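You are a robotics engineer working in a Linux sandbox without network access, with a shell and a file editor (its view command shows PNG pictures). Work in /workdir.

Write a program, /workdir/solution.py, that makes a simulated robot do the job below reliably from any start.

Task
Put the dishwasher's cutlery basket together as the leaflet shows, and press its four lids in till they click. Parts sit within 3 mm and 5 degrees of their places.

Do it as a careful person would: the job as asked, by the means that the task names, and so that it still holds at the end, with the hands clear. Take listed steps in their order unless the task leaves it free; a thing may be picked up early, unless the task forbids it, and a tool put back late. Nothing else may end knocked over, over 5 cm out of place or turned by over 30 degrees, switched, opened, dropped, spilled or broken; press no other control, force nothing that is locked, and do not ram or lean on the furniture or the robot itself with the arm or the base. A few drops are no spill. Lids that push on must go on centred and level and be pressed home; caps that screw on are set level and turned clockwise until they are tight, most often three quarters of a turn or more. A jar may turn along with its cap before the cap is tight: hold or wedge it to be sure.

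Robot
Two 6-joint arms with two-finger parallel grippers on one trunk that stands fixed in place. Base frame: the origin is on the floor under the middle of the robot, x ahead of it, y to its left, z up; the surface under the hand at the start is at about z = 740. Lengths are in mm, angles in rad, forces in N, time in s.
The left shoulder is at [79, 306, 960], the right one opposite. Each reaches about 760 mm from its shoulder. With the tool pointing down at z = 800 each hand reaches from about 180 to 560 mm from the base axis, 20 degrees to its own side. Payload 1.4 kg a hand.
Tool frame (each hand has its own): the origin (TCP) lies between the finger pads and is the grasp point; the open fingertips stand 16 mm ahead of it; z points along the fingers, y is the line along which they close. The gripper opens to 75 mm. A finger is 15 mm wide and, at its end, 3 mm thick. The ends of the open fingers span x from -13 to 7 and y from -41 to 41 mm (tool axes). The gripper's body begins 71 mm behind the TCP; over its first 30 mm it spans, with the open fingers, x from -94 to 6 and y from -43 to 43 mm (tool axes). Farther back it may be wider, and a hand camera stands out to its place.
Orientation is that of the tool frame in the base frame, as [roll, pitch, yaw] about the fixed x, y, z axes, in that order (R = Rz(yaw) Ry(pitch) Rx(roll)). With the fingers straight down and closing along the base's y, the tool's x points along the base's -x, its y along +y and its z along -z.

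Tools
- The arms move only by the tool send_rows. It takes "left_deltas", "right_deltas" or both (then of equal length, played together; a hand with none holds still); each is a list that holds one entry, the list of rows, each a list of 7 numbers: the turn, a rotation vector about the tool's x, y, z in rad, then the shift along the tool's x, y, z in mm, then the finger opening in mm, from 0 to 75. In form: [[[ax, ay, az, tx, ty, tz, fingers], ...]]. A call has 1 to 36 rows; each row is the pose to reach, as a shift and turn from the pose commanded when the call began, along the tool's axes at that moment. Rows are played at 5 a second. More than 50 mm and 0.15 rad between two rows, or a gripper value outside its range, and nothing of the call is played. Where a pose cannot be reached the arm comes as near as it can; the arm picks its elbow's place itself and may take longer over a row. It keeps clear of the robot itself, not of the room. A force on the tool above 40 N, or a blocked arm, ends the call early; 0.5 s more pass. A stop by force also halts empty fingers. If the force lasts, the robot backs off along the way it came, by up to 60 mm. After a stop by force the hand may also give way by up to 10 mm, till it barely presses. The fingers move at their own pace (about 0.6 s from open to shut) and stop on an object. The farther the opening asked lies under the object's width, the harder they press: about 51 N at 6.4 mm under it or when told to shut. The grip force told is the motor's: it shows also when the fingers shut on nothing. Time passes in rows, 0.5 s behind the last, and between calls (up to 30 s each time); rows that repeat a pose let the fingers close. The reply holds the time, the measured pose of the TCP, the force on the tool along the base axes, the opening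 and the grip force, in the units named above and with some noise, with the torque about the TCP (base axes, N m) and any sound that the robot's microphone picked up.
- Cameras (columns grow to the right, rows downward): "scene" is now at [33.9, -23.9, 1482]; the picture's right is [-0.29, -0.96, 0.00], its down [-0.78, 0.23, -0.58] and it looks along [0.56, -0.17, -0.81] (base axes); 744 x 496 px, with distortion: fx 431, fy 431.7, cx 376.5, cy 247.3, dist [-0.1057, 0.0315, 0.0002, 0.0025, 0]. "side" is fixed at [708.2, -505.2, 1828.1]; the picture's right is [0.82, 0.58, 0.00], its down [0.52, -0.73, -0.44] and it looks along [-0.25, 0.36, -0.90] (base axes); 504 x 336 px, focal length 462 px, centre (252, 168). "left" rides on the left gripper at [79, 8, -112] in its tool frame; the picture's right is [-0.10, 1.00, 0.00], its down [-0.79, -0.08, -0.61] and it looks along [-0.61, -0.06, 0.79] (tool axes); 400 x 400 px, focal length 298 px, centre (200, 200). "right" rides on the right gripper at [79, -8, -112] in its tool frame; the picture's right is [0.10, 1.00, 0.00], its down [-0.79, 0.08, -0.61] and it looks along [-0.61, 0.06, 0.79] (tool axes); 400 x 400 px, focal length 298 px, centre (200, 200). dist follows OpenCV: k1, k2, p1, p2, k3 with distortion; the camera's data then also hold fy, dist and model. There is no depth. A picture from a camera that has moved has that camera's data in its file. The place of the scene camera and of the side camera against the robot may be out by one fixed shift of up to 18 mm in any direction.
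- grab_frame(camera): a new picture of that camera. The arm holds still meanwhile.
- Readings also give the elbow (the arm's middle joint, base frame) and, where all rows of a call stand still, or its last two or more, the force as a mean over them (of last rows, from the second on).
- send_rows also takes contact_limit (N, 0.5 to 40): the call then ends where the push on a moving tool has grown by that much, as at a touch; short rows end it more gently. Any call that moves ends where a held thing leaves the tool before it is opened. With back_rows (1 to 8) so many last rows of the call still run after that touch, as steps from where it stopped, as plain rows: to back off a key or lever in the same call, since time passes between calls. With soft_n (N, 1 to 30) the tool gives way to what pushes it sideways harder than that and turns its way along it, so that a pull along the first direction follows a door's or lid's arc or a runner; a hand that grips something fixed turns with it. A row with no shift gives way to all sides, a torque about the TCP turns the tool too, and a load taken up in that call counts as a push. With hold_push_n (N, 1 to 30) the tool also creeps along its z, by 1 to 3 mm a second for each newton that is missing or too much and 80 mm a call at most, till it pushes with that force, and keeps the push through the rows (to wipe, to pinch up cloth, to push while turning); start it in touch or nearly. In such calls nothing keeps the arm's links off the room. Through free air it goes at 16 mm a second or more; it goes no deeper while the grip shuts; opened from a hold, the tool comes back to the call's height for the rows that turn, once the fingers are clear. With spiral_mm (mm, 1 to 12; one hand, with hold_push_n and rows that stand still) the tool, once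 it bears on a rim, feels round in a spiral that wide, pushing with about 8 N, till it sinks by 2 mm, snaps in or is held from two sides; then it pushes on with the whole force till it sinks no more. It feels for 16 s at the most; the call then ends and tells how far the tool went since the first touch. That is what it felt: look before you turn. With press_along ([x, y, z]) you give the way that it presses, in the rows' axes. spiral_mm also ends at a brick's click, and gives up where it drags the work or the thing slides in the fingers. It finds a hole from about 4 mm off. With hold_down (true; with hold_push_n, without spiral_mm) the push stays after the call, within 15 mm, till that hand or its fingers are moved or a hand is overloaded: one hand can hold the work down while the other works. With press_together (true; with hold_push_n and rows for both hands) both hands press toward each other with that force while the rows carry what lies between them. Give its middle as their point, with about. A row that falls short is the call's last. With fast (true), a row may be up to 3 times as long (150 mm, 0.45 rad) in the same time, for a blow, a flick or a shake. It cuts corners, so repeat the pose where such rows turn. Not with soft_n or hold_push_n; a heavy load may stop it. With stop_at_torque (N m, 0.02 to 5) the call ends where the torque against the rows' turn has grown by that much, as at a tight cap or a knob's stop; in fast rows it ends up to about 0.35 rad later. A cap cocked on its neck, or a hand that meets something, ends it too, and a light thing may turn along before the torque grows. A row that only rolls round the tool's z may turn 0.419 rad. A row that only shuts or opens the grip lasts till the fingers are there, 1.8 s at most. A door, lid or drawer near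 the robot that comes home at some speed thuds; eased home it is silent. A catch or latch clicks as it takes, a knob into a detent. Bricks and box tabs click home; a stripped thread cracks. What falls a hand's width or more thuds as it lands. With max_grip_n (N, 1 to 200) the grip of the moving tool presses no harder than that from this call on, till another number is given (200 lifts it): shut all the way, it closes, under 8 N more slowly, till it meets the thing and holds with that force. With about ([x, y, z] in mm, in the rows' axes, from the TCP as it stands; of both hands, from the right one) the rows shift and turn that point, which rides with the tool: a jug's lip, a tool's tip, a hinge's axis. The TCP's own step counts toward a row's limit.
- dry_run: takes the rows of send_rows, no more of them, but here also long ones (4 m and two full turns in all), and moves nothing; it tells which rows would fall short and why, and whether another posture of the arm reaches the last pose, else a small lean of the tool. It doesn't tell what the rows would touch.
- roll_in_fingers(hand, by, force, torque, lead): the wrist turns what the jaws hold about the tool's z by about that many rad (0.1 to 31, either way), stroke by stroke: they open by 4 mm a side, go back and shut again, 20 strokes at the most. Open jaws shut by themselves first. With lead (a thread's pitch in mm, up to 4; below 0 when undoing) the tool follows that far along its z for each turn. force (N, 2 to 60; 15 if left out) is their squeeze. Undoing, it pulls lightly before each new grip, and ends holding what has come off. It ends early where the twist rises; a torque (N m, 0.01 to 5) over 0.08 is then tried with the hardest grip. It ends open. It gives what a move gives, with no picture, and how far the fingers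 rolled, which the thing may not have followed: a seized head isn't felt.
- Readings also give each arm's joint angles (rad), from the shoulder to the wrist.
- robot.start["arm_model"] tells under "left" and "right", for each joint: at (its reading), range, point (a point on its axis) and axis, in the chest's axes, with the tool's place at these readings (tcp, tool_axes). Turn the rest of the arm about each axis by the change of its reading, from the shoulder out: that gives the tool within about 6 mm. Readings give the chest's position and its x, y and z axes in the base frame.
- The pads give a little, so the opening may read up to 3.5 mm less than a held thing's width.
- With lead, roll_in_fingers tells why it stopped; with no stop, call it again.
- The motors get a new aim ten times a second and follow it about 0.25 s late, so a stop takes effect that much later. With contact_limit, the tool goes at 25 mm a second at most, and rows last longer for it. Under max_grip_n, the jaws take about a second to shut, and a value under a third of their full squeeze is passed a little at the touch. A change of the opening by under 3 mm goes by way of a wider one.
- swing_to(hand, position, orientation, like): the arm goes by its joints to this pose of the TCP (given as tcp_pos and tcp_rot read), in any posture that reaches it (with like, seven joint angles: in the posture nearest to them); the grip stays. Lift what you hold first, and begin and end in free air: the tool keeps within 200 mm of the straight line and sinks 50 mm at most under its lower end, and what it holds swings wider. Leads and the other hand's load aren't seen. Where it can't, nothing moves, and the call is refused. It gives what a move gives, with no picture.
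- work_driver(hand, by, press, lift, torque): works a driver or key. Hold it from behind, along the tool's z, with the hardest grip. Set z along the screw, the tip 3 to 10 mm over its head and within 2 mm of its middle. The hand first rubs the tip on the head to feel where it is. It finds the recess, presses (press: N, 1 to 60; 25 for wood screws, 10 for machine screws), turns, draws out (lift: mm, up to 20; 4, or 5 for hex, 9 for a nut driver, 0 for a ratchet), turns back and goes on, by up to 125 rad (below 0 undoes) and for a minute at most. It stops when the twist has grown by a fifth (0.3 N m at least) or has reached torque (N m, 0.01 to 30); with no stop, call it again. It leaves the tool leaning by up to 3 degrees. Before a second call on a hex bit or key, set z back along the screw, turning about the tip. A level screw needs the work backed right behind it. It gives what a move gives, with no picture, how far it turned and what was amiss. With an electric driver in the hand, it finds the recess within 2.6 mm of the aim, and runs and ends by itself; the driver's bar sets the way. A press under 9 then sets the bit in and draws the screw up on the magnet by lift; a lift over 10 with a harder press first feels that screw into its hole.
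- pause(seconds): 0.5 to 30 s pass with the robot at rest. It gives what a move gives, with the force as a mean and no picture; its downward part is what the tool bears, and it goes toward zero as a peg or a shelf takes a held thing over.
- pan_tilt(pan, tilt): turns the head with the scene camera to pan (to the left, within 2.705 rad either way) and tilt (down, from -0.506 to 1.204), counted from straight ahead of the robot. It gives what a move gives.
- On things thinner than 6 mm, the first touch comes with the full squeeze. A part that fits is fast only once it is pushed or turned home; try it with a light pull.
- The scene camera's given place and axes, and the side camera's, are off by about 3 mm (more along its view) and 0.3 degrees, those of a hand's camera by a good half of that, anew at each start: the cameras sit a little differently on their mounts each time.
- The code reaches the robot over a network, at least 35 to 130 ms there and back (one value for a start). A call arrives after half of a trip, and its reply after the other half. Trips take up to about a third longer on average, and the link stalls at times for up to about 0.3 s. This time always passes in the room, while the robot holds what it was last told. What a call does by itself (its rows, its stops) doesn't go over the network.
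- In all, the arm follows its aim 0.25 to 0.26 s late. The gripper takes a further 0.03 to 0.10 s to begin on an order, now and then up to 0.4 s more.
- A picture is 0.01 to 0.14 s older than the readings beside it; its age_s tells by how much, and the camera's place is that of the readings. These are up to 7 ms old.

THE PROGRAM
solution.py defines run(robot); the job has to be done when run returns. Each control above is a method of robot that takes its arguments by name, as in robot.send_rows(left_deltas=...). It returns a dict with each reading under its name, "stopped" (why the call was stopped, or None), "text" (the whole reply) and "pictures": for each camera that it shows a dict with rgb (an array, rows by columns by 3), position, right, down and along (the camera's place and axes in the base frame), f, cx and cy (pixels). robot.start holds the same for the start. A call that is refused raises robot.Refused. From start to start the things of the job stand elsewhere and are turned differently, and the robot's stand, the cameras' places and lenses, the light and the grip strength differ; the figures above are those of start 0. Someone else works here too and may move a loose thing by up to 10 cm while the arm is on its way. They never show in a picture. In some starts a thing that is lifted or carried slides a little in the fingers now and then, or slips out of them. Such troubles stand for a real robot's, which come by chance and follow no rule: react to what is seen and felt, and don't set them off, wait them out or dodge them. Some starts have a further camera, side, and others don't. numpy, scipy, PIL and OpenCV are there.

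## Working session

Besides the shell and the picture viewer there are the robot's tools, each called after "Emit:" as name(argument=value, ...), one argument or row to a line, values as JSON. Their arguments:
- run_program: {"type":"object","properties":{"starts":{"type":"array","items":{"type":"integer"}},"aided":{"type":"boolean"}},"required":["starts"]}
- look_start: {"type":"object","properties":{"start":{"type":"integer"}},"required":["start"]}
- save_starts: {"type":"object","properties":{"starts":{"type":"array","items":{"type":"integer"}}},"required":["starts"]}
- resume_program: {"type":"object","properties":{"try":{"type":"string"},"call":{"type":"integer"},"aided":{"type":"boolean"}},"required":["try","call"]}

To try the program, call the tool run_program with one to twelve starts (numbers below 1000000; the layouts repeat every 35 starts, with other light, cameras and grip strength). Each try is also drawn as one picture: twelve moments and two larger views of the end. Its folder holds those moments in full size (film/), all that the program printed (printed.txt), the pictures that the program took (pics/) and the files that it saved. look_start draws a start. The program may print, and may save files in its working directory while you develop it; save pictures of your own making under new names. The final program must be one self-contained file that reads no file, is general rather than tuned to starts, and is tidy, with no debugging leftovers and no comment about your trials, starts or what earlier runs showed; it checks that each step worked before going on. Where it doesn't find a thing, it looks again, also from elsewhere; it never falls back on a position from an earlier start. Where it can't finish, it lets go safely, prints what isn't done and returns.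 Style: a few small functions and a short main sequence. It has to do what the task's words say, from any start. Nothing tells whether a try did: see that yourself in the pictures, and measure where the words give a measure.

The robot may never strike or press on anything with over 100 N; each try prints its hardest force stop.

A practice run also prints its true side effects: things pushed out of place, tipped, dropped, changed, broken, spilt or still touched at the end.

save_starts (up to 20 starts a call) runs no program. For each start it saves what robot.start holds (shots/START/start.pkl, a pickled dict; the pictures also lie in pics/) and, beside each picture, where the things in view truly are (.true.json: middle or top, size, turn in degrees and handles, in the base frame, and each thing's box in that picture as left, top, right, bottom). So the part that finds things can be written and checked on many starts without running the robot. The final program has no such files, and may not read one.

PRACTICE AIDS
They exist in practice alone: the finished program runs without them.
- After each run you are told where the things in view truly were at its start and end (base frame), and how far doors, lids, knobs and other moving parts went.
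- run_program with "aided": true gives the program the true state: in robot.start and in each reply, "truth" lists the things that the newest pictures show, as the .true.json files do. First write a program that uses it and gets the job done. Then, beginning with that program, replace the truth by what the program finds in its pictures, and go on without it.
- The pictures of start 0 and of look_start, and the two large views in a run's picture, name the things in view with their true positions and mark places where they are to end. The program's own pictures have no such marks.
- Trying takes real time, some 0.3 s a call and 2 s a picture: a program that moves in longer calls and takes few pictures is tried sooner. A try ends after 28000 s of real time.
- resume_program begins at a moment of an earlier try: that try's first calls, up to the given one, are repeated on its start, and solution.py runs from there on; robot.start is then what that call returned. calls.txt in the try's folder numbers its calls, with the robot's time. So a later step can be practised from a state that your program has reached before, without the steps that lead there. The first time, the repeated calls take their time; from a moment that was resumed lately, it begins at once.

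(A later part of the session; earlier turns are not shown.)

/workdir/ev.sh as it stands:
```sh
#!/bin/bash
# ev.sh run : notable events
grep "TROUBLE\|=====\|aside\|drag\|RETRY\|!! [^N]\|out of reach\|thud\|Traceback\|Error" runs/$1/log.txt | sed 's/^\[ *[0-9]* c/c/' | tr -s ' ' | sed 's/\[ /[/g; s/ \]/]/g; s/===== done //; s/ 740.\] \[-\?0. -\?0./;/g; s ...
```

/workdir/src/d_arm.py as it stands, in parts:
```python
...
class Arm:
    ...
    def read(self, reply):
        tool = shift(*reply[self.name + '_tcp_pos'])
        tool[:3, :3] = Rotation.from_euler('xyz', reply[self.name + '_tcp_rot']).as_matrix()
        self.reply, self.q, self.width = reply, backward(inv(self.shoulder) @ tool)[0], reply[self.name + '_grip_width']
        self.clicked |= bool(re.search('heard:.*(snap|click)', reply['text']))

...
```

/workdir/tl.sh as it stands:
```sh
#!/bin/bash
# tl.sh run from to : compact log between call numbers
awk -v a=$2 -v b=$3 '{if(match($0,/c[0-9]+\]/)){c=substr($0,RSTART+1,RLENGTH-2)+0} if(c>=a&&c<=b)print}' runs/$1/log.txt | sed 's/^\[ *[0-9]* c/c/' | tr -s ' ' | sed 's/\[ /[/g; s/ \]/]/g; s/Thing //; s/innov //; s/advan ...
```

Emit:
run_program(
  starts=[27,33,24,68,46,28,29,30,31,32,34,36],
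)

```text
start 27: the program ran to its end; ended at 503 s after 306 calls; force stops 0; side effects: none; picture: runs/028_start27/film.png
truly, at the start (base frame, mm): dishwasher cutlery basket middle [508.0, -135.0, 787.0], turned 11.0 degrees; basket divider middle [570.0, 196.0, 787.0], turned -2.0 degrees; basket divider middle [568.0, 156.0, 787.0], turned -2.0 degrees; basket divider middle [567.0, 116.0, 787.0], turned -2.0 degrees; basket handle middle [519.0, -296.0, 813.0], turned -15.0 degrees; slotted basket lid middle [341.0, 2.0, 751.0], turned 170.0 degrees; slotted basket lid middle [471.0, 21.0, 751.0], turned -151.0 degrees; slotted basket lid middle [330.0, -93.0, 751.0], turned -171.0 degrees; slotted basket lid middle [335.0, -287.0, 751.0], turned -155.0 degrees; gear cover middle [328.0, 501.0, 752.0], turned -90.0 degrees; toothed window arm middle [324.0, 330.0, 746.0], turned -88.0 degrees; toothed window arm middle [408.0, 330.0, 746.0], turned -93.0 degrees; bronze foot bearing middle [425.0, 456.0, 746.0], turned -90.0 degrees; thumb nut middle [425.0, 516.0, 747.0], turned -90.0 degrees; handle stand middle [519.0, -296.0, 751.0], turned -15.0 degrees; spacer ring middle [500.0, 311.0, 744.0], turned -90.0 degrees
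truly, at the end (base frame, mm): dishwasher cutlery basket middle [416.0, -108.0, 787.0], turned 14.0 degrees; basket divider middle [368.0, -119.0, 785.0], turned -76.0 degrees; basket divider middle [416.0, -107.0, 785.0], turned -76.0 degrees; basket divider middle [464.0, -96.0, 785.0], turned -76.0 degrees; basket handle middle [416.0, -108.0, 811.0], turned 14.0 degrees; slotted basket lid middle [372.0, -146.0, 838.0], turned 15.0 degrees; slotted basket lid middle [459.0, -69.0, 838.0], turned -165.0 degrees; slotted basket lid middle [359.0, -94.0, 838.0], turned -166.0 degrees; slotted basket lid middle [472.0, -121.0, 838.0], turned 14.0 degrees; toothed window arm middle [324.0, 330.0, 746.0], turned -88.0 degrees; gear cover middle [328.0, 501.0, 752.0], turned -90.0 degrees; toothed window arm middle [408.0, 330.0, 746.0], turned -93.0 degrees; bronze foot bearing middle [425.0, 456.0, 746.0], turned -90.0 degrees; thumb nut middle [425.0, 516.0, 747.0], turned -90.0 degrees; bamboo linen tray middle [500.0, -505.0, 762.0], turned -90.0 degrees; spacer ring middle [500.0, 311.0, 744.0], turned -90.0 degrees
the basket is put together
568 s

start 33: the program ran to its end; ended at 555 s after 334 calls; force stops 0; side effects: none; picture: runs/028_start33/film.png
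truly, at the start (base frame, mm): dishwasher cutlery basket middle [445.0, -48.0, 787.0], turned 62.0 degrees; basket divider middle [331.0, 235.0, 787.0], turned -17.0 degrees; basket divider middle [320.0, 196.0, 787.0], turned -17.0 degrees; basket divider middle [308.0, 158.0, 787.0], turned -17.0 degrees; basket handle middle [395.0, -230.0, 813.0], turned -9.0 degrees; slotted basket lid middle [205.0, 223.0, 751.0], turned 71.0 degrees; slotted basket lid middle [238.0, 33.0, 751.0], turned 162.0 degrees; slotted basket lid middle [233.0, -96.0, 751.0], turned 38.0 degrees; slotted basket lid middle [231.0, -214.0, 751.0], turned 36.0 degrees; handle stand middle [395.0, -230.0, 751.0], turned -9.0 degrees; divider stand middle [320.0, 196.0, 751.0], turned -17.0 degrees; bamboo linen tray middle [400.0, -455.0, 762.0], turned -90.0 degrees; spacer ring middle [400.0, 303.0, 744.0], turned -90.0 degrees; track shoe middle [460.0, 303.0, 746.0], turned -90.0 degrees; toothed window arm middle [308.0, 380.0, 746.0], turned -93.0 degrees; toothed window arm middle [224.0, 380.0, 746.0], turned -88.0 degrees
truly, at the end (base frame, mm): dishwasher cutlery basket middle [438.0, -37.0, 787.0], turned 63.0 degrees; basket divider middle [438.0, -37.0, 785.0], turned -27.0 degrees; basket divider middle [415.0, -81.0, 785.0], turned -27.0 degrees; basket divider middle [460.0, 6.0, 785.0], turned -27.0 degrees; basket handle middle [438.0, -37.0, 811.0], turned 63.0 degrees; slotted basket lid middle [438.0, -95.0, 838.0], turned -117.0 degrees; slotted basket lid middle [485.0, -3.0, 838.0], turned -117.0 degrees; slotted basket lid middle [391.0, -71.0, 838.0], turned -117.0 degrees; slotted basket lid middle [437.0, 21.0, 838.0], turned 63.0 degrees; toothed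 window arm middle [224.0, 380.0, 746.0], turned -88.0 degrees; toothed window arm middle [308.0, 380.0, 746.0], turned -93.0 degrees; gear cover middle [228.0, 551.0, 752.0], turned -90.0 degrees; bamboo linen tray middle [400.0, -455.0, 762.0], turned -90.0 degrees; thumb nut middle [325.0, 566.0, 747.0], turned -90.0 degrees; divider stand middle [320.0, 198.0, 751.0], turned -17.0 degrees; handle stand middle [394.0, -231.0, 751.0], turned -9.0 degrees
the basket is put together
619 s

start 24: the program ran to its end; ended at 603 s after 392 calls; force stops 0; side effects: none; picture: runs/028_start24/film.png
truly, at the start (base frame, mm): dishwasher cutlery basket middle [615.0, -19.0, 787.0], turned 20.0 degrees; basket divider middle [553.0, 218.0, 787.0], turned 0.0 degrees; basket divider middle [553.0, 178.0, 787.0], turned 0.0 degrees; basket divider middle [553.0, 138.0, 787.0], turned 0.0 degrees; basket handle middle [545.0, -178.0, 813.0], turned 14.0 degrees; slotted basket lid middle [435.0, 283.0, 751.0], turned -60.0 degrees; slotted basket lid middle [421.0, 127.0, 751.0], turned -171.0 degrees; slotted basket lid middle [437.0, -26.0, 751.0], turned -90.0 degrees; slotted basket lid middle [399.0, -173.0, 751.0], turned -105.0 degrees; toothed window arm middle [424.0, 430.0, 746.0], turned -88.0 degrees; gear cover middle [428.0, 601.0, 752.0], turned -90.0 degrees; handle stand middle [545.0, -178.0, 751.0], turned 14.0 degrees; toothed window arm middle [508.0, 430.0, 746.0], turned -93.0 degrees; bronze foot bearing middle [525.0, 556.0, 746.0], turned -90.0 degrees; thumb nut middle [525.0, 616.0, 747.0], turned -90.0 degrees; spacer ring middle [600.0, 411.0, 744.0], turned -90.0 degrees
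truly, at the end (base frame, mm): dishwasher cutlery basket middle [450.0, -18.0, 787.0], turned 75.0 degrees; basket divider middle [463.0, 29.0, 785.0], turned -15.0 degrees; basket divider middle [450.0, -18.0, 785.0], turned -15.0 degrees; basket divider middle [437.0, -65.0, 785.0], turned -15.0 degrees; basket handle middle [450.0, -18.0, 811.0], turned 75.0 degrees; slotted basket lid middle [489.0, 25.0, 838.0], turned -104.0 degrees; slotted basket lid middle [463.0, -75.0, 838.0], turned 75.0 degrees; slotted basket lid middle [437.0, 39.0, 838.0], turned -104.0 degrees; slotted basket lid middle [411.0, -61.0, 838.0], turned -105.0 degrees; toothed window arm middle [424.0, 430.0, 746.0], turned -88.0 degrees; gear cover middle [428.0, 601.0, 752.0], turned -90.0 degrees; toothed window arm middle [508.0, 430.0, 746.0], turned -93.0 degrees; thumb nut middle [525.0, 616.0, 747.0], turned -90.0 degrees; spacer ring middle [600.0, 411.0, 744.0], turned -90.0 degrees; bamboo linen tray middle [600.0, -405.0, 762.0], turned -90.0 degrees; spacer ring middle [600.0, 353.0, 744.0], turned -90.0 degrees
the basket is put together
670 s

start 68: the program ran to its end; ended at 226 s after 143 calls; force stops 0; side effects: none; picture: runs/028_start68/film.png
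truly, at the start (base frame, mm): dishwasher cutlery basket middle [445.0, -48.0, 787.0], turned 62.0 degrees; basket divider middle [331.0, 235.0, 787.0], turned -17.0 degrees; basket divider middle [320.0, 196.0, 787.0], turned -17.0 degrees; basket divider middle [308.0, 158.0, 787.0], turned -17.0 degrees; basket handle middle [395.0, -230.0, 813.0], turned -9.0 degrees; slotted basket lid middle [205.0, 223.0, 751.0], turned 71.0 degrees; slotted basket lid middle [238.0, 33.0, 751.0], turned 162.0 degrees; slotted basket lid middle [233.0, -96.0, 751.0], turned 38.0 degrees; slotted basket lid middle [231.0, -214.0, 751.0], turned 36.0 degrees; handle stand middle [395.0, -230.0, 751.0], turned -9.0 degrees; divider stand middle [320.0, 196.0, 751.0], turned -17.0 degrees; bamboo linen tray middle [400.0, -455.0, 762.0], turned -90.0 degrees; spacer ring middle [400.0, 303.0, 744.0], turned -90.0 degrees; track shoe middle [460.0, 303.0, 746.0], turned -90.0 degrees; spacer ring middle [400.0, 361.0, 744.0], turned -90.0 degrees; toothed window arm middle [308.0, 380.0, 746.0], turned -93.0 degrees
truly, at the end (base frame, mm): dishwasher cutlery basket middle [435.0, -41.0, 787.0], turned 63.0 degrees; basket divider middle [457.0, 3.0, 785.0], turned -27.0 degrees; basket divider middle [436.0, -41.0, 785.0], turned -27.0 degrees; basket divider middle [414.0, -85.0, 785.0], turned -27.0 degrees; basket handle middle [396.0, -183.0, 807.0], turned -9.0 degrees; slotted basket lid middle [205.0, 223.0, 751.0], turned 71.0 degrees; slotted basket lid middle [238.0, 33.0, 751.0], turned 162.0 degrees; slotted basket lid middle [233.0, -96.0, 751.0], turned 38.0 degrees; slotted basket lid middle [231.0, -214.0, 751.0], turned 36.0 degrees; toothed window arm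 middle [224.0, 380.0, 746.0], turned -88.0 degrees; toothed window arm middle [308.0, 380.0, 746.0], turned -93.0 degrees; bamboo linen tray middle [400.0, -455.0, 762.0], turned -90.0 degrees; gear cover middle [228.0, 551.0, 752.0], turned -90.0 degrees; spacer ring middle [400.0, 361.0, 744.0], turned -90.0 degrees; spacer ring middle [400.0, 303.0, 744.0], turned -90.0 degrees; thumb nut middle [325.0, 566.0, 747.0], turned -90.0 degrees
trouble: the handle slipped out of the right hand
trouble: no handle is left to take
trouble: no handle is left to take
trouble: no handle is left to take
trouble: no handle is left to take
trouble: no handle is left to take
trouble: no handle is left to take
trouble: no handle is left to take
trouble: no handle is left to take
not put in: handle, lid, lid, lid, lid
270 s

start 46: the program ran to its end; ended at 505 s after 299 calls; force stops 0; side effects: none; picture: runs/028_start46/film.png
truly, at the start (base frame, mm): dishwasher cutlery basket middle [401.0, -50.0, 787.0], turned -91.0 degrees; basket divider middle [375.0, 184.0, 787.0], turned 13.0 degrees; basket divider middle [384.0, 145.0, 787.0], turned 13.0 degrees; basket divider middle [393.0, 106.0, 787.0], turned 13.0 degrees; basket handle middle [458.0, -286.0, 813.0], turned -1.0 degrees; slotted basket lid middle [237.0, 199.0, 751.0], turned -175.0 degrees; slotted basket lid middle [248.0, 34.0, 751.0], turned 4.0 degrees; slotted basket lid middle [259.0, -69.0, 751.0], turned -5.0 degrees; slotted basket lid middle [221.0, -239.0, 751.0], turned 66.0 degrees; divider stand middle [384.0, 145.0, 751.0], turned 13.0 degrees; handle stand middle [458.0, -286.0, 751.0], turned -1.0 degrees; spacer ring middle [400.0, 253.0, 744.0], turned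 -90.0 degrees; track shoe middle [460.0, 253.0, 746.0], turned -90.0 degrees; toothed window arm middle [224.0, 330.0, 746.0], turned -88.0 degrees; toothed window arm middle [308.0, 330.0, 746.0], turned -93.0 degrees; leaflet middle [649.0, -30.0, 873.0], turned -88.0 degrees
truly, at the end (base frame, mm): dishwasher cutlery basket middle [396.0, -49.0, 787.0], turned -90.0 degrees; basket divider middle [396.0, -98.0, 785.0], turned 0.0 degrees; basket divider middle [396.0, -49.0, 785.0], turned 0.0 degrees; basket divider middle [396.0, 0.0, 785.0], turned 0.0 degrees; basket handle middle [396.0, -49.0, 811.0], turned 90.0 degrees; slotted basket lid middle [369.0, 2.0, 838.0], turned -90.0 degrees; slotted basket lid middle [423.0, -100.0, 838.0], turned -89.0 degrees; slotted basket lid middle [422.0, 3.0, 838.0], turned 90.0 degrees; slotted basket lid middle [370.0, -101.0, 838.0], turned 90.0 degrees; toothed window arm middle [224.0, 330.0, 746.0], turned -88.0 degrees; gear cover middle [228.0, 501.0, 752.0], turned -90.0 degrees; toothed window arm middle [308.0, 330.0, 746.0], turned -93.0 degrees; thumb nut middle [325.0, 516.0, 747.0], turned -90.0 degrees; bamboo linen tray middle [400.0, -505.0, 762.0], turned -90.0 degrees; handle stand middle [458.0, -286.0, 751.0], turned -1.0 degrees; divider stand middle [384.0, 146.0, 751.0], turned 13.0 degrees
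the basket is put together
582 s

start 28: the program ran to its end; ended at 622 s after 359 calls; force stops 0; side effects: none; picture: runs/028_start28/film.png
truly, at the start (base frame, mm): dishwasher cutlery basket middle [512.0, 26.0, 787.0], turned -172.0 degrees; basket divider middle [514.0, 344.0, 787.0], turned 3.0 degrees; basket divider middle [517.0, 304.0, 787.0], turned 3.0 degrees; basket divider middle [519.0, 264.0, 787.0], turned 3.0 degrees; basket handle middle [491.0, -136.0, 813.0], turned -15.0 degrees; slotted basket lid middle [359.0, 333.0, 751.0], turned -149.0 degrees; slotted basket lid middle [384.0, 226.0, 751.0], turned -156.0 degrees; slotted basket lid middle [322.0, 90.0, 751.0], turned 75.0 degrees; slotted basket lid middle [317.0, -148.0, 751.0], turned 172.0 degrees; toothed window arm middle [323.0, 480.0, 746.0], turned -88.0 degrees; toothed window arm middle [407.0, 480.0, 746.0], turned -93.0 degrees; gear cover middle [328.0, 651.0, 752.0], turned -90.0 degrees; bronze foot bearing middle [425.0, 606.0, 746.0], turned -90.0 degrees; handle stand middle [491.0, -136.0, 751.0], turned -15.0 degrees; thumb nut middle [425.0, 666.0, 747.0], turned -90.0 degrees; spacer ring middle [500.0, 461.0, 744.0], turned -90.0 degrees
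truly, at the end (base frame, mm): dishwasher cutlery basket middle [451.0, 27.0, 787.0], turned -179.0 degrees; basket divider middle [402.0, 26.0, 785.0], turned -89.0 degrees; basket divider middle [452.0, 27.0, 785.0], turned -89.0 degrees; basket divider middle [501.0, 28.0, 785.0], turned -89.0 degrees; basket handle middle [451.0, 27.0, 811.0], turned 1.0 degrees; slotted basket lid middle [503.0, 1.0, 838.0], turned 1.0 degrees; slotted basket lid middle [399.0, 53.0, 838.0], turned -179.0 degrees; slotted basket lid middle [502.0, 55.0, 838.0], turned -179.0 degrees; slotted basket lid middle [400.0, -1.0, 838.0], turned -179.0 degrees; toothed window arm middle [323.0, 480.0, 746.0], turned -88.0 degrees; toothed window arm middle [407.0, 480.0, 746.0], turned -93.0 degrees; spacer ring middle [500.0, 403.0, 744.0], turned -90.0 degrees; spacer ring middle [500.0, 461.0, 744.0], turned -90.0 degrees; bamboo linen tray middle [500.0, -355.0, 762.0], turned -90.0 degrees; gear cover middle [328.0, 651.0, 752.0], turned -90.0 degrees; bronze foot bearing middle [425.0, 606.0, 746.0], turned -90.0 degrees
trouble: the lid is not where it was
the basket is put together
683 s

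start 29: the program ran to its end; ended at 528 s after 336 calls; force stops 0; side effects: none; picture: runs/028_start29/film.png
truly, at the start (base frame, mm): dishwasher cutlery basket middle [556.0, 91.0, 787.0], turned -103.0 degrees; basket divider middle [545.0, 346.0, 787.0], turned 9.0 degrees; basket divider middle [552.0, 307.0, 787.0], turned 9.0 degrees; basket divider middle [558.0, 267.0, 787.0], turned 9.0 degrees; basket handle middle [599.0, -125.0, 813.0], turned -4.0 degrees; slotted basket lid middle [346.0, 295.0, 751.0], turned 63.0 degrees; slotted basket lid middle [366.0, 135.0, 751.0], turned -82.0 degrees; slotted basket lid middle [337.0, -7.0, 751.0], turned 69.0 degrees; slotted basket lid middle [421.0, -7.0, 751.0], turned 91.0 degrees; toothed window arm middle [323.0, 480.0, 746.0], turned -88.0 degrees; gear cover middle [328.0, 651.0, 752.0], turned -90.0 degrees; toothed window arm middle [407.0, 480.0, 746.0], turned -93.0 degrees; bronze foot bearing middle [425.0, 606.0, 746.0], turned -90.0 degrees; thumb nut middle [425.0, 666.0, 747.0], turned -90.0 degrees; spacer ring middle [500.0, 461.0, 744.0], turned -90.0 degrees; spacer ring middle [500.0, 403.0, 744.0], turned -90.0 degrees
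truly, at the end (base frame, mm): dishwasher cutlery basket middle [491.0, 78.0, 787.0], turned -104.0 degrees; basket divider middle [503.0, 126.0, 785.0], turned -14.0 degrees; basket divider middle [479.0, 30.0, 785.0], turned -14.0 degrees; basket divider middle [491.0, 78.0, 785.0], turned -14.0 degrees; basket handle middle [491.0, 78.0, 811.0], turned 76.0 degrees; slotted basket lid middle [477.0, 134.0, 838.0], turned 76.0 degrees; slotted basket lid middle [452.0, 35.0, 838.0], turned -104.0 degrees; slotted basket lid middle [504.0, 21.0, 838.0], turned 76.0 degrees; slotted basket lid middle [529.0, 121.0, 838.0], turned 76.0 degrees; toothed window arm middle [323.0, 480.0, 746.0], turned -88.0 degrees; toothed window arm middle [407.0, 480.0, 746.0], turned -93.0 degrees; bamboo linen tray middle [500.0, -355.0, 762.0], turned -90.0 degrees; spacer ring middle [500.0, 403.0, 744.0], turned -90.0 degrees; spacer ring middle [500.0, 461.0, 744.0], turned -90.0 degrees; gear cover middle [328.0, 651.0, 752.0], turned -90.0 degrees; bronze foot bearing middle [425.0, 606.0, 746.0], turned -90.0 degrees
trouble: the lid does not come down on the table
the basket is put together
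617 s

start 30: the program ran to its end; ended at 589 s after 341 calls; force stops 0; side effects: none; picture: runs/028_start30/film.png
truly, at the start (base frame, mm): dishwasher cutlery basket middle [519.0, -68.0, 787.0], turned -86.0 degrees; basket divider middle [476.0, 176.0, 787.0], turned -17.0 degrees; basket divider middle [465.0, 138.0, 787.0], turned -17.0 degrees; basket divider middle [453.0, 99.0, 787.0], turned -17.0 degrees; basket handle middle [497.0, -283.0, 813.0], turned 28.0 degrees; slotted basket lid middle [342.0, 107.0, 751.0], turned 58.0 degrees; slotted basket lid middle [371.0, -13.0, 751.0], turned -167.0 degrees; slotted basket lid middle [387.0, -154.0, 751.0], turned -75.0 degrees; slotted basket lid middle [284.0, -125.0, 751.0], turned -103.0 degrees; gear cover middle [328.0, 501.0, 752.0], turned -90.0 degrees; toothed window arm middle [323.0, 330.0, 746.0], turned -88.0 degrees; bronze foot bearing middle [425.0, 456.0, 746.0], turned -90.0 degrees; toothed window arm middle [407.0, 330.0, 746.0], turned -93.0 degrees; thumb nut middle [425.0, 516.0, 747.0], turned -90.0 degrees; spacer ring middle [500.0, 311.0, 744.0], turned -90.0 degrees; handle stand middle [497.0, -283.0, 751.0], turned 28.0 degrees
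truly, at the end (base frame, mm): dishwasher cutlery basket middle [453.0, -97.0, 787.0], turned -119.0 degrees; basket divider middle [477.0, -54.0, 785.0], turned -29.0 degrees; basket divider middle [453.0, -97.0, 785.0], turned -29.0 degrees; basket divider middle [429.0, -140.0, 785.0], turned -29.0 degrees; basket handle middle [453.0, -97.0, 811.0], turned 61.0 degrees; slotted basket lid middle [502.0, -65.0, 838.0], turned 61.0 degrees; slotted basket lid middle [455.0, -39.0, 838.0], turned -119.0 degrees; slotted basket lid middle [452.0, -155.0, 838.0], turned 61.0 degrees; slotted basket lid middle [405.0, -129.0, 838.0], turned -120.0 degrees; toothed window arm middle [323.0, 330.0, 746.0], turned -88.0 degrees; gear cover middle [328.0, 501.0, 752.0], turned -90.0 degrees; toothed window arm middle [407.0, 330.0, 746.0], turned -93.0 degrees; bronze foot bearing middle [425.0, 456.0, 746.0], turned -90.0 degrees; thumb nut middle [425.0, 516.0, 747.0], turned -90.0 degrees; spacer ring middle [500.0, 311.0, 744.0], turned -90.0 degrees; bamboo linen tray middle [500.0, -505.0, 762.0], turned -90.0 degrees
trouble: the lid is not where it was
the basket is put together
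630 s

start 31: the program ran to its end; ended at 494 s after 285 calls; force stops 0; side effects: none; picture: runs/028_start31/film.png
truly, at the start (base frame, mm): dishwasher cutlery basket middle [522.0, 8.0, 787.0], turned -80.0 degrees; basket divider middle [527.0, 252.0, 787.0], turned -29.0 degrees; basket divider middle [507.0, 217.0, 787.0], turned -29.0 degrees; basket divider middle [488.0, 182.0, 787.0], turned -29.0 degrees; basket handle middle [464.0, -163.0, 813.0], turned 13.0 degrees; slotted basket lid middle [338.0, 243.0, 751.0], turned 157.0 degrees; slotted basket lid middle [274.0, 137.0, 751.0], turned 136.0 degrees; slotted basket lid middle [335.0, 6.0, 751.0], turned 64.0 degrees; slotted basket lid middle [289.0, -180.0, 751.0], turned -5.0 degrees; toothed window arm middle [273.0, 430.0, 746.0], turned -88.0 degrees; toothed window arm middle [357.0, 430.0, 746.0], turned -93.0 degrees; gear cover middle [278.0, 601.0, 752.0], turned -90.0 degrees; bronze foot bearing middle [375.0, 556.0, 746.0], turned -90.0 degrees; handle stand middle [464.0, -163.0, 751.0], turned 13.0 degrees; thumb nut middle [375.0, 616.0, 747.0], turned -90.0 degrees; spacer ring middle [450.0, 411.0, 744.0], turned -90.0 degrees
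truly, at the end (base frame, mm): dishwasher cutlery basket middle [458.0, 16.0, 787.0], turned -91.0 degrees; basket divider middle [459.0, 65.0, 785.0], turned -1.0 degrees; basket divider middle [458.0, 16.0, 785.0], turned -1.0 degrees; basket divider middle [458.0, -33.0, 785.0], turned -1.0 degrees; basket handle middle [459.0, 16.0, 811.0], turned 89.0 degrees; slotted basket lid middle [432.0, 68.0, 838.0], turned 89.0 degrees; slotted basket lid middle [486.0, 67.0, 838.0], turned -91.0 degrees; slotted basket lid middle [485.0, -36.0, 838.0], turned 89.0 degrees; slotted basket lid middle [431.0, -35.0, 838.0], turned -91.0 degrees; toothed window arm middle [273.0, 430.0, 746.0], turned -88.0 degrees; toothed window arm middle [357.0, 430.0, 746.0], turned -93.0 degrees; gear cover middle [278.0, 601.0, 752.0], turned -90.0 degrees; bamboo linen tray middle [450.0, -405.0, 762.0], turned -90.0 degrees; spacer ring middle [450.0, 411.0, 744.0], turned -90.0 degrees; thumb nut middle [375.0, 616.0, 747.0], turned -90.0 degrees; track shoe middle [510.0, 411.0, 746.0], turned -90.0 degrees
the basket is put together
564 s

start 32: the program ran to its end; ended at 598 s after 357 calls; force stops 0; side effects: none; picture: runs/028_start32/film.png
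truly, at the start (base frame, mm): dishwasher cutlery basket middle [438.0, -80.0, 787.0], turned -96.0 degrees; basket divider middle [497.0, 169.0, 787.0], turned 7.0 degrees; basket divider middle [502.0, 129.0, 787.0], turned 7.0 degrees; basket divider middle [507.0, 90.0, 787.0], turned 7.0 degrees; basket handle middle [546.0, -291.0, 813.0], turned 9.0 degrees; slotted basket lid middle [350.0, 169.0, 751.0], turned 92.0 degrees; slotted basket lid middle [296.0, -46.0, 751.0], turned 112.0 degrees; slotted basket lid middle [283.0, -149.0, 751.0], turned 1.0 degrees; slotted basket lid middle [275.0, -272.0, 751.0], turned -169.0 degrees; gear cover middle [278.0, 501.0, 752.0], turned -90.0 degrees; toothed window arm middle [273.0, 330.0, 746.0], turned -88.0 degrees; toothed window arm middle [357.0, 330.0, 746.0], turned -93.0 degrees; bronze foot bearing middle [375.0, 456.0, 746.0], turned -90.0 degrees; thumb nut middle [375.0, 516.0, 747.0], turned -90.0 degrees; spacer ring middle [450.0, 311.0, 744.0], turned -90.0 degrees; spacer ring middle [450.0, 253.0, 744.0], turned -90.0 degrees
truly, at the end (base frame, mm): dishwasher cutlery basket middle [434.0, -75.0, 787.0], turned -104.0 degrees; basket divider middle [422.0, -122.0, 785.0], turned -14.0 degrees; basket divider middle [446.0, -28.0, 785.0], turned -14.0 degrees; basket divider middle [434.0, -75.0, 785.0], turned -14.0 degrees; basket handle middle [434.0, -75.0, 811.0], turned 76.0 degrees; slotted basket lid middle [473.0, -32.0, 838.0], turned 76.0 degrees; slotted basket lid middle [395.0, -118.0, 838.0], turned -104.0 degrees; slotted basket lid middle [447.0, -131.0, 838.0], turned -104.0 degrees; slotted basket lid middle [421.0, -18.0, 838.0], turned -104.0 degrees; toothed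 window arm middle [273.0, 330.0, 746.0], turned -88.0 degrees; gear cover middle [278.0, 501.0, 752.0], turned -90.0 degrees; toothed window arm middle [357.0, 330.0, 746.0], turned -93.0 degrees; bronze foot bearing middle [375.0, 456.0, 746.0], turned -90.0 degrees; thumb nut middle [375.0, 516.0, 747.0], turned -90.0 degrees; spacer ring middle [450.0, 311.0, 744.0], turned -90.0 degrees; bamboo linen tray middle [450.0, -505.0, 762.0], turned -90.0 degrees
trouble: the rack is not where it was
the basket is put together
657 s

start 34: the program ran to its end; ended at 521 s after 318 calls; force stops 0; side effects: none; picture: runs/028_start34/film.png
truly, at the start (base frame, mm): dishwasher cutlery basket middle [480.0, -113.0, 787.0], turned -116.0 degrees; basket divider middle [448.0, 132.0, 787.0], turned -3.0 degrees; basket divider middle [446.0, 92.0, 787.0], turned -3.0 degrees; basket divider middle [444.0, 52.0, 787.0], turned -3.0 degrees; basket handle middle [500.0, -333.0, 813.0], turned -19.0 degrees; slotted basket lid middle [578.0, 133.0, 751.0], turned 99.0 degrees; slotted basket lid middle [343.0, 61.0, 751.0], turned 89.0 degrees; slotted basket lid middle [289.0, -166.0, 751.0], turned -73.0 degrees; slotted basket lid middle [308.0, -313.0, 751.0], turned 153.0 degrees; gear cover middle [278.0, 451.0, 752.0], turned -90.0 degrees; bronze foot bearing middle [375.0, 406.0, 746.0], turned -90.0 degrees; thumb nut middle [375.0, 466.0, 747.0], turned -90.0 degrees; toothed window arm middle [274.0, 280.0, 746.0], turned -88.0 degrees; toothed window arm middle [357.0, 280.0, 746.0], turned -93.0 degrees; handle stand middle [500.0, -333.0, 751.0], turned -19.0 degrees; spacer ring middle [450.0, 261.0, 744.0], turned -90.0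 degrees
truly, at the end (base frame, mm): dishwasher cutlery basket middle [438.0, -104.0, 787.0], turned -120.0 degrees; basket divider middle [463.0, -62.0, 785.0], turned -30.0 degrees; basket divider middle [438.0, -104.0, 785.0], turned -30.0 degrees; basket divider middle [413.0, -146.0, 785.0], turned -31.0 degrees; basket handle middle [438.0, -104.0, 811.0], turned 60.0 degrees; slotted basket lid middle [441.0, -46.0, 838.0], turned 60.0 degrees; slotted basket lid middle [488.0, -73.0, 838.0], turned 59.0 degrees; slotted basket lid middle [389.0, -134.0, 838.0], turned -121.0 degrees; slotted basket lid middle [435.0, -162.0, 838.0], turned 60.0 degrees; gear cover middle [278.0, 451.0, 752.0], turned -90.0 degrees; toothed window arm middle [274.0, 280.0, 746.0], turned -88.0 degrees; bronze foot bearing middle [375.0, 406.0, 746.0], turned -90.0 degrees; thumb nut middle [375.0, 466.0, 747.0], turned -90.0 degrees; toothed window arm middle [357.0, 280.0, 746.0], turned -93.0 degrees; spacer ring middle [450.0, 261.0, 744.0], turned -90.0 degrees; bamboo linen tray middle [450.0, -555.0, 762.0], turned -90.0 degrees
trouble: the lid is not where it was
the basket is put together
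588 s

start 36: the program ran to its end; ended at 604 s after 380 calls; force stops 0; side effects: none; picture: runs/028_start36/film.png
truly, at the start (base frame, mm): dishwasher cutlery basket middle [430.0, -94.0, 787.0], turned 34.0 degrees; basket divider middle [415.0, 136.0, 787.0], turned 4.0 degrees; basket divider middle [418.0, 96.0, 787.0], turned 4.0 degrees; basket divider middle [421.0, 56.0, 787.0], turned 4.0 degrees; basket handle middle [438.0, -308.0, 813.0], turned 0.0 degrees; slotted basket lid middle [209.0, -135.0, 751.0], turned -16.0 degrees; slotted basket lid middle [231.0, 149.0, 751.0], turned -131.0 degrees; slotted basket lid middle [223.0, 34.0, 751.0], turned 98.0 degrees; slotted basket lid middle [274.0, -276.0, 751.0], turned -119.0 degrees; bronze foot bearing middle [325.0, 456.0, 746.0], turned -90.0 degrees; toothed window arm middle [308.0, 330.0, 746.0], turned -93.0 degrees; gear cover middle [228.0, 501.0, 752.0], turned -90.0 degrees; toothed window arm middle [224.0, 330.0, 746.0], turned -88.0 degrees; thumb nut middle [325.0, 516.0, 747.0], turned -90.0 degrees; handle stand middle [438.0, -308.0, 751.0], turned 0.0 degrees; spacer ring middle [400.0, 311.0, 744.0], turned -90.0 degrees
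truly, at the end (base frame, mm): dishwasher cutlery basket middle [431.0, -94.0, 787.0], turned -1.0 degrees; basket divider middle [382.0, -93.0, 785.0], turned -91.0 degrees; basket divider middle [431.0, -94.0, 785.0], turned 89.0 degrees; basket divider middle [481.0, -95.0, 785.0], turned 89.0 degrees; basket handle middle [431.0, -94.0, 811.0], turned -1.0 degrees; slotted basket lid middle [379.0, -120.0, 838.0], turned -1.0 degrees; slotted basket lid middle [483.0, -68.0, 838.0], turned 179.0 degrees; slotted basket lid middle [482.0, -122.0, 838.0], turned 179.0 degrees; slotted basket lid middle [380.0, -66.0, 838.0], turned -1.0 degrees; toothed window arm middle [224.0, 330.0, 746.0], turned -88.0 degrees; gear cover middle [228.0, 501.0, 752.0], turned -90.0 degrees; toothed window arm middle [308.0, 330.0, 746.0], turned -93.0 degrees; bamboo linen tray middle [400.0, -505.0, 762.0], turned -90.0 degrees; spacer ring middle [400.0, 311.0, 744.0], turned -90.0 degrees; handle stand middle [438.0, -308.0, 751.0], turned 0.0 degrees; track shoe middle [460.0, 311.0, 746.0], turned -90.0 degrees
the basket is put together
684 s
```

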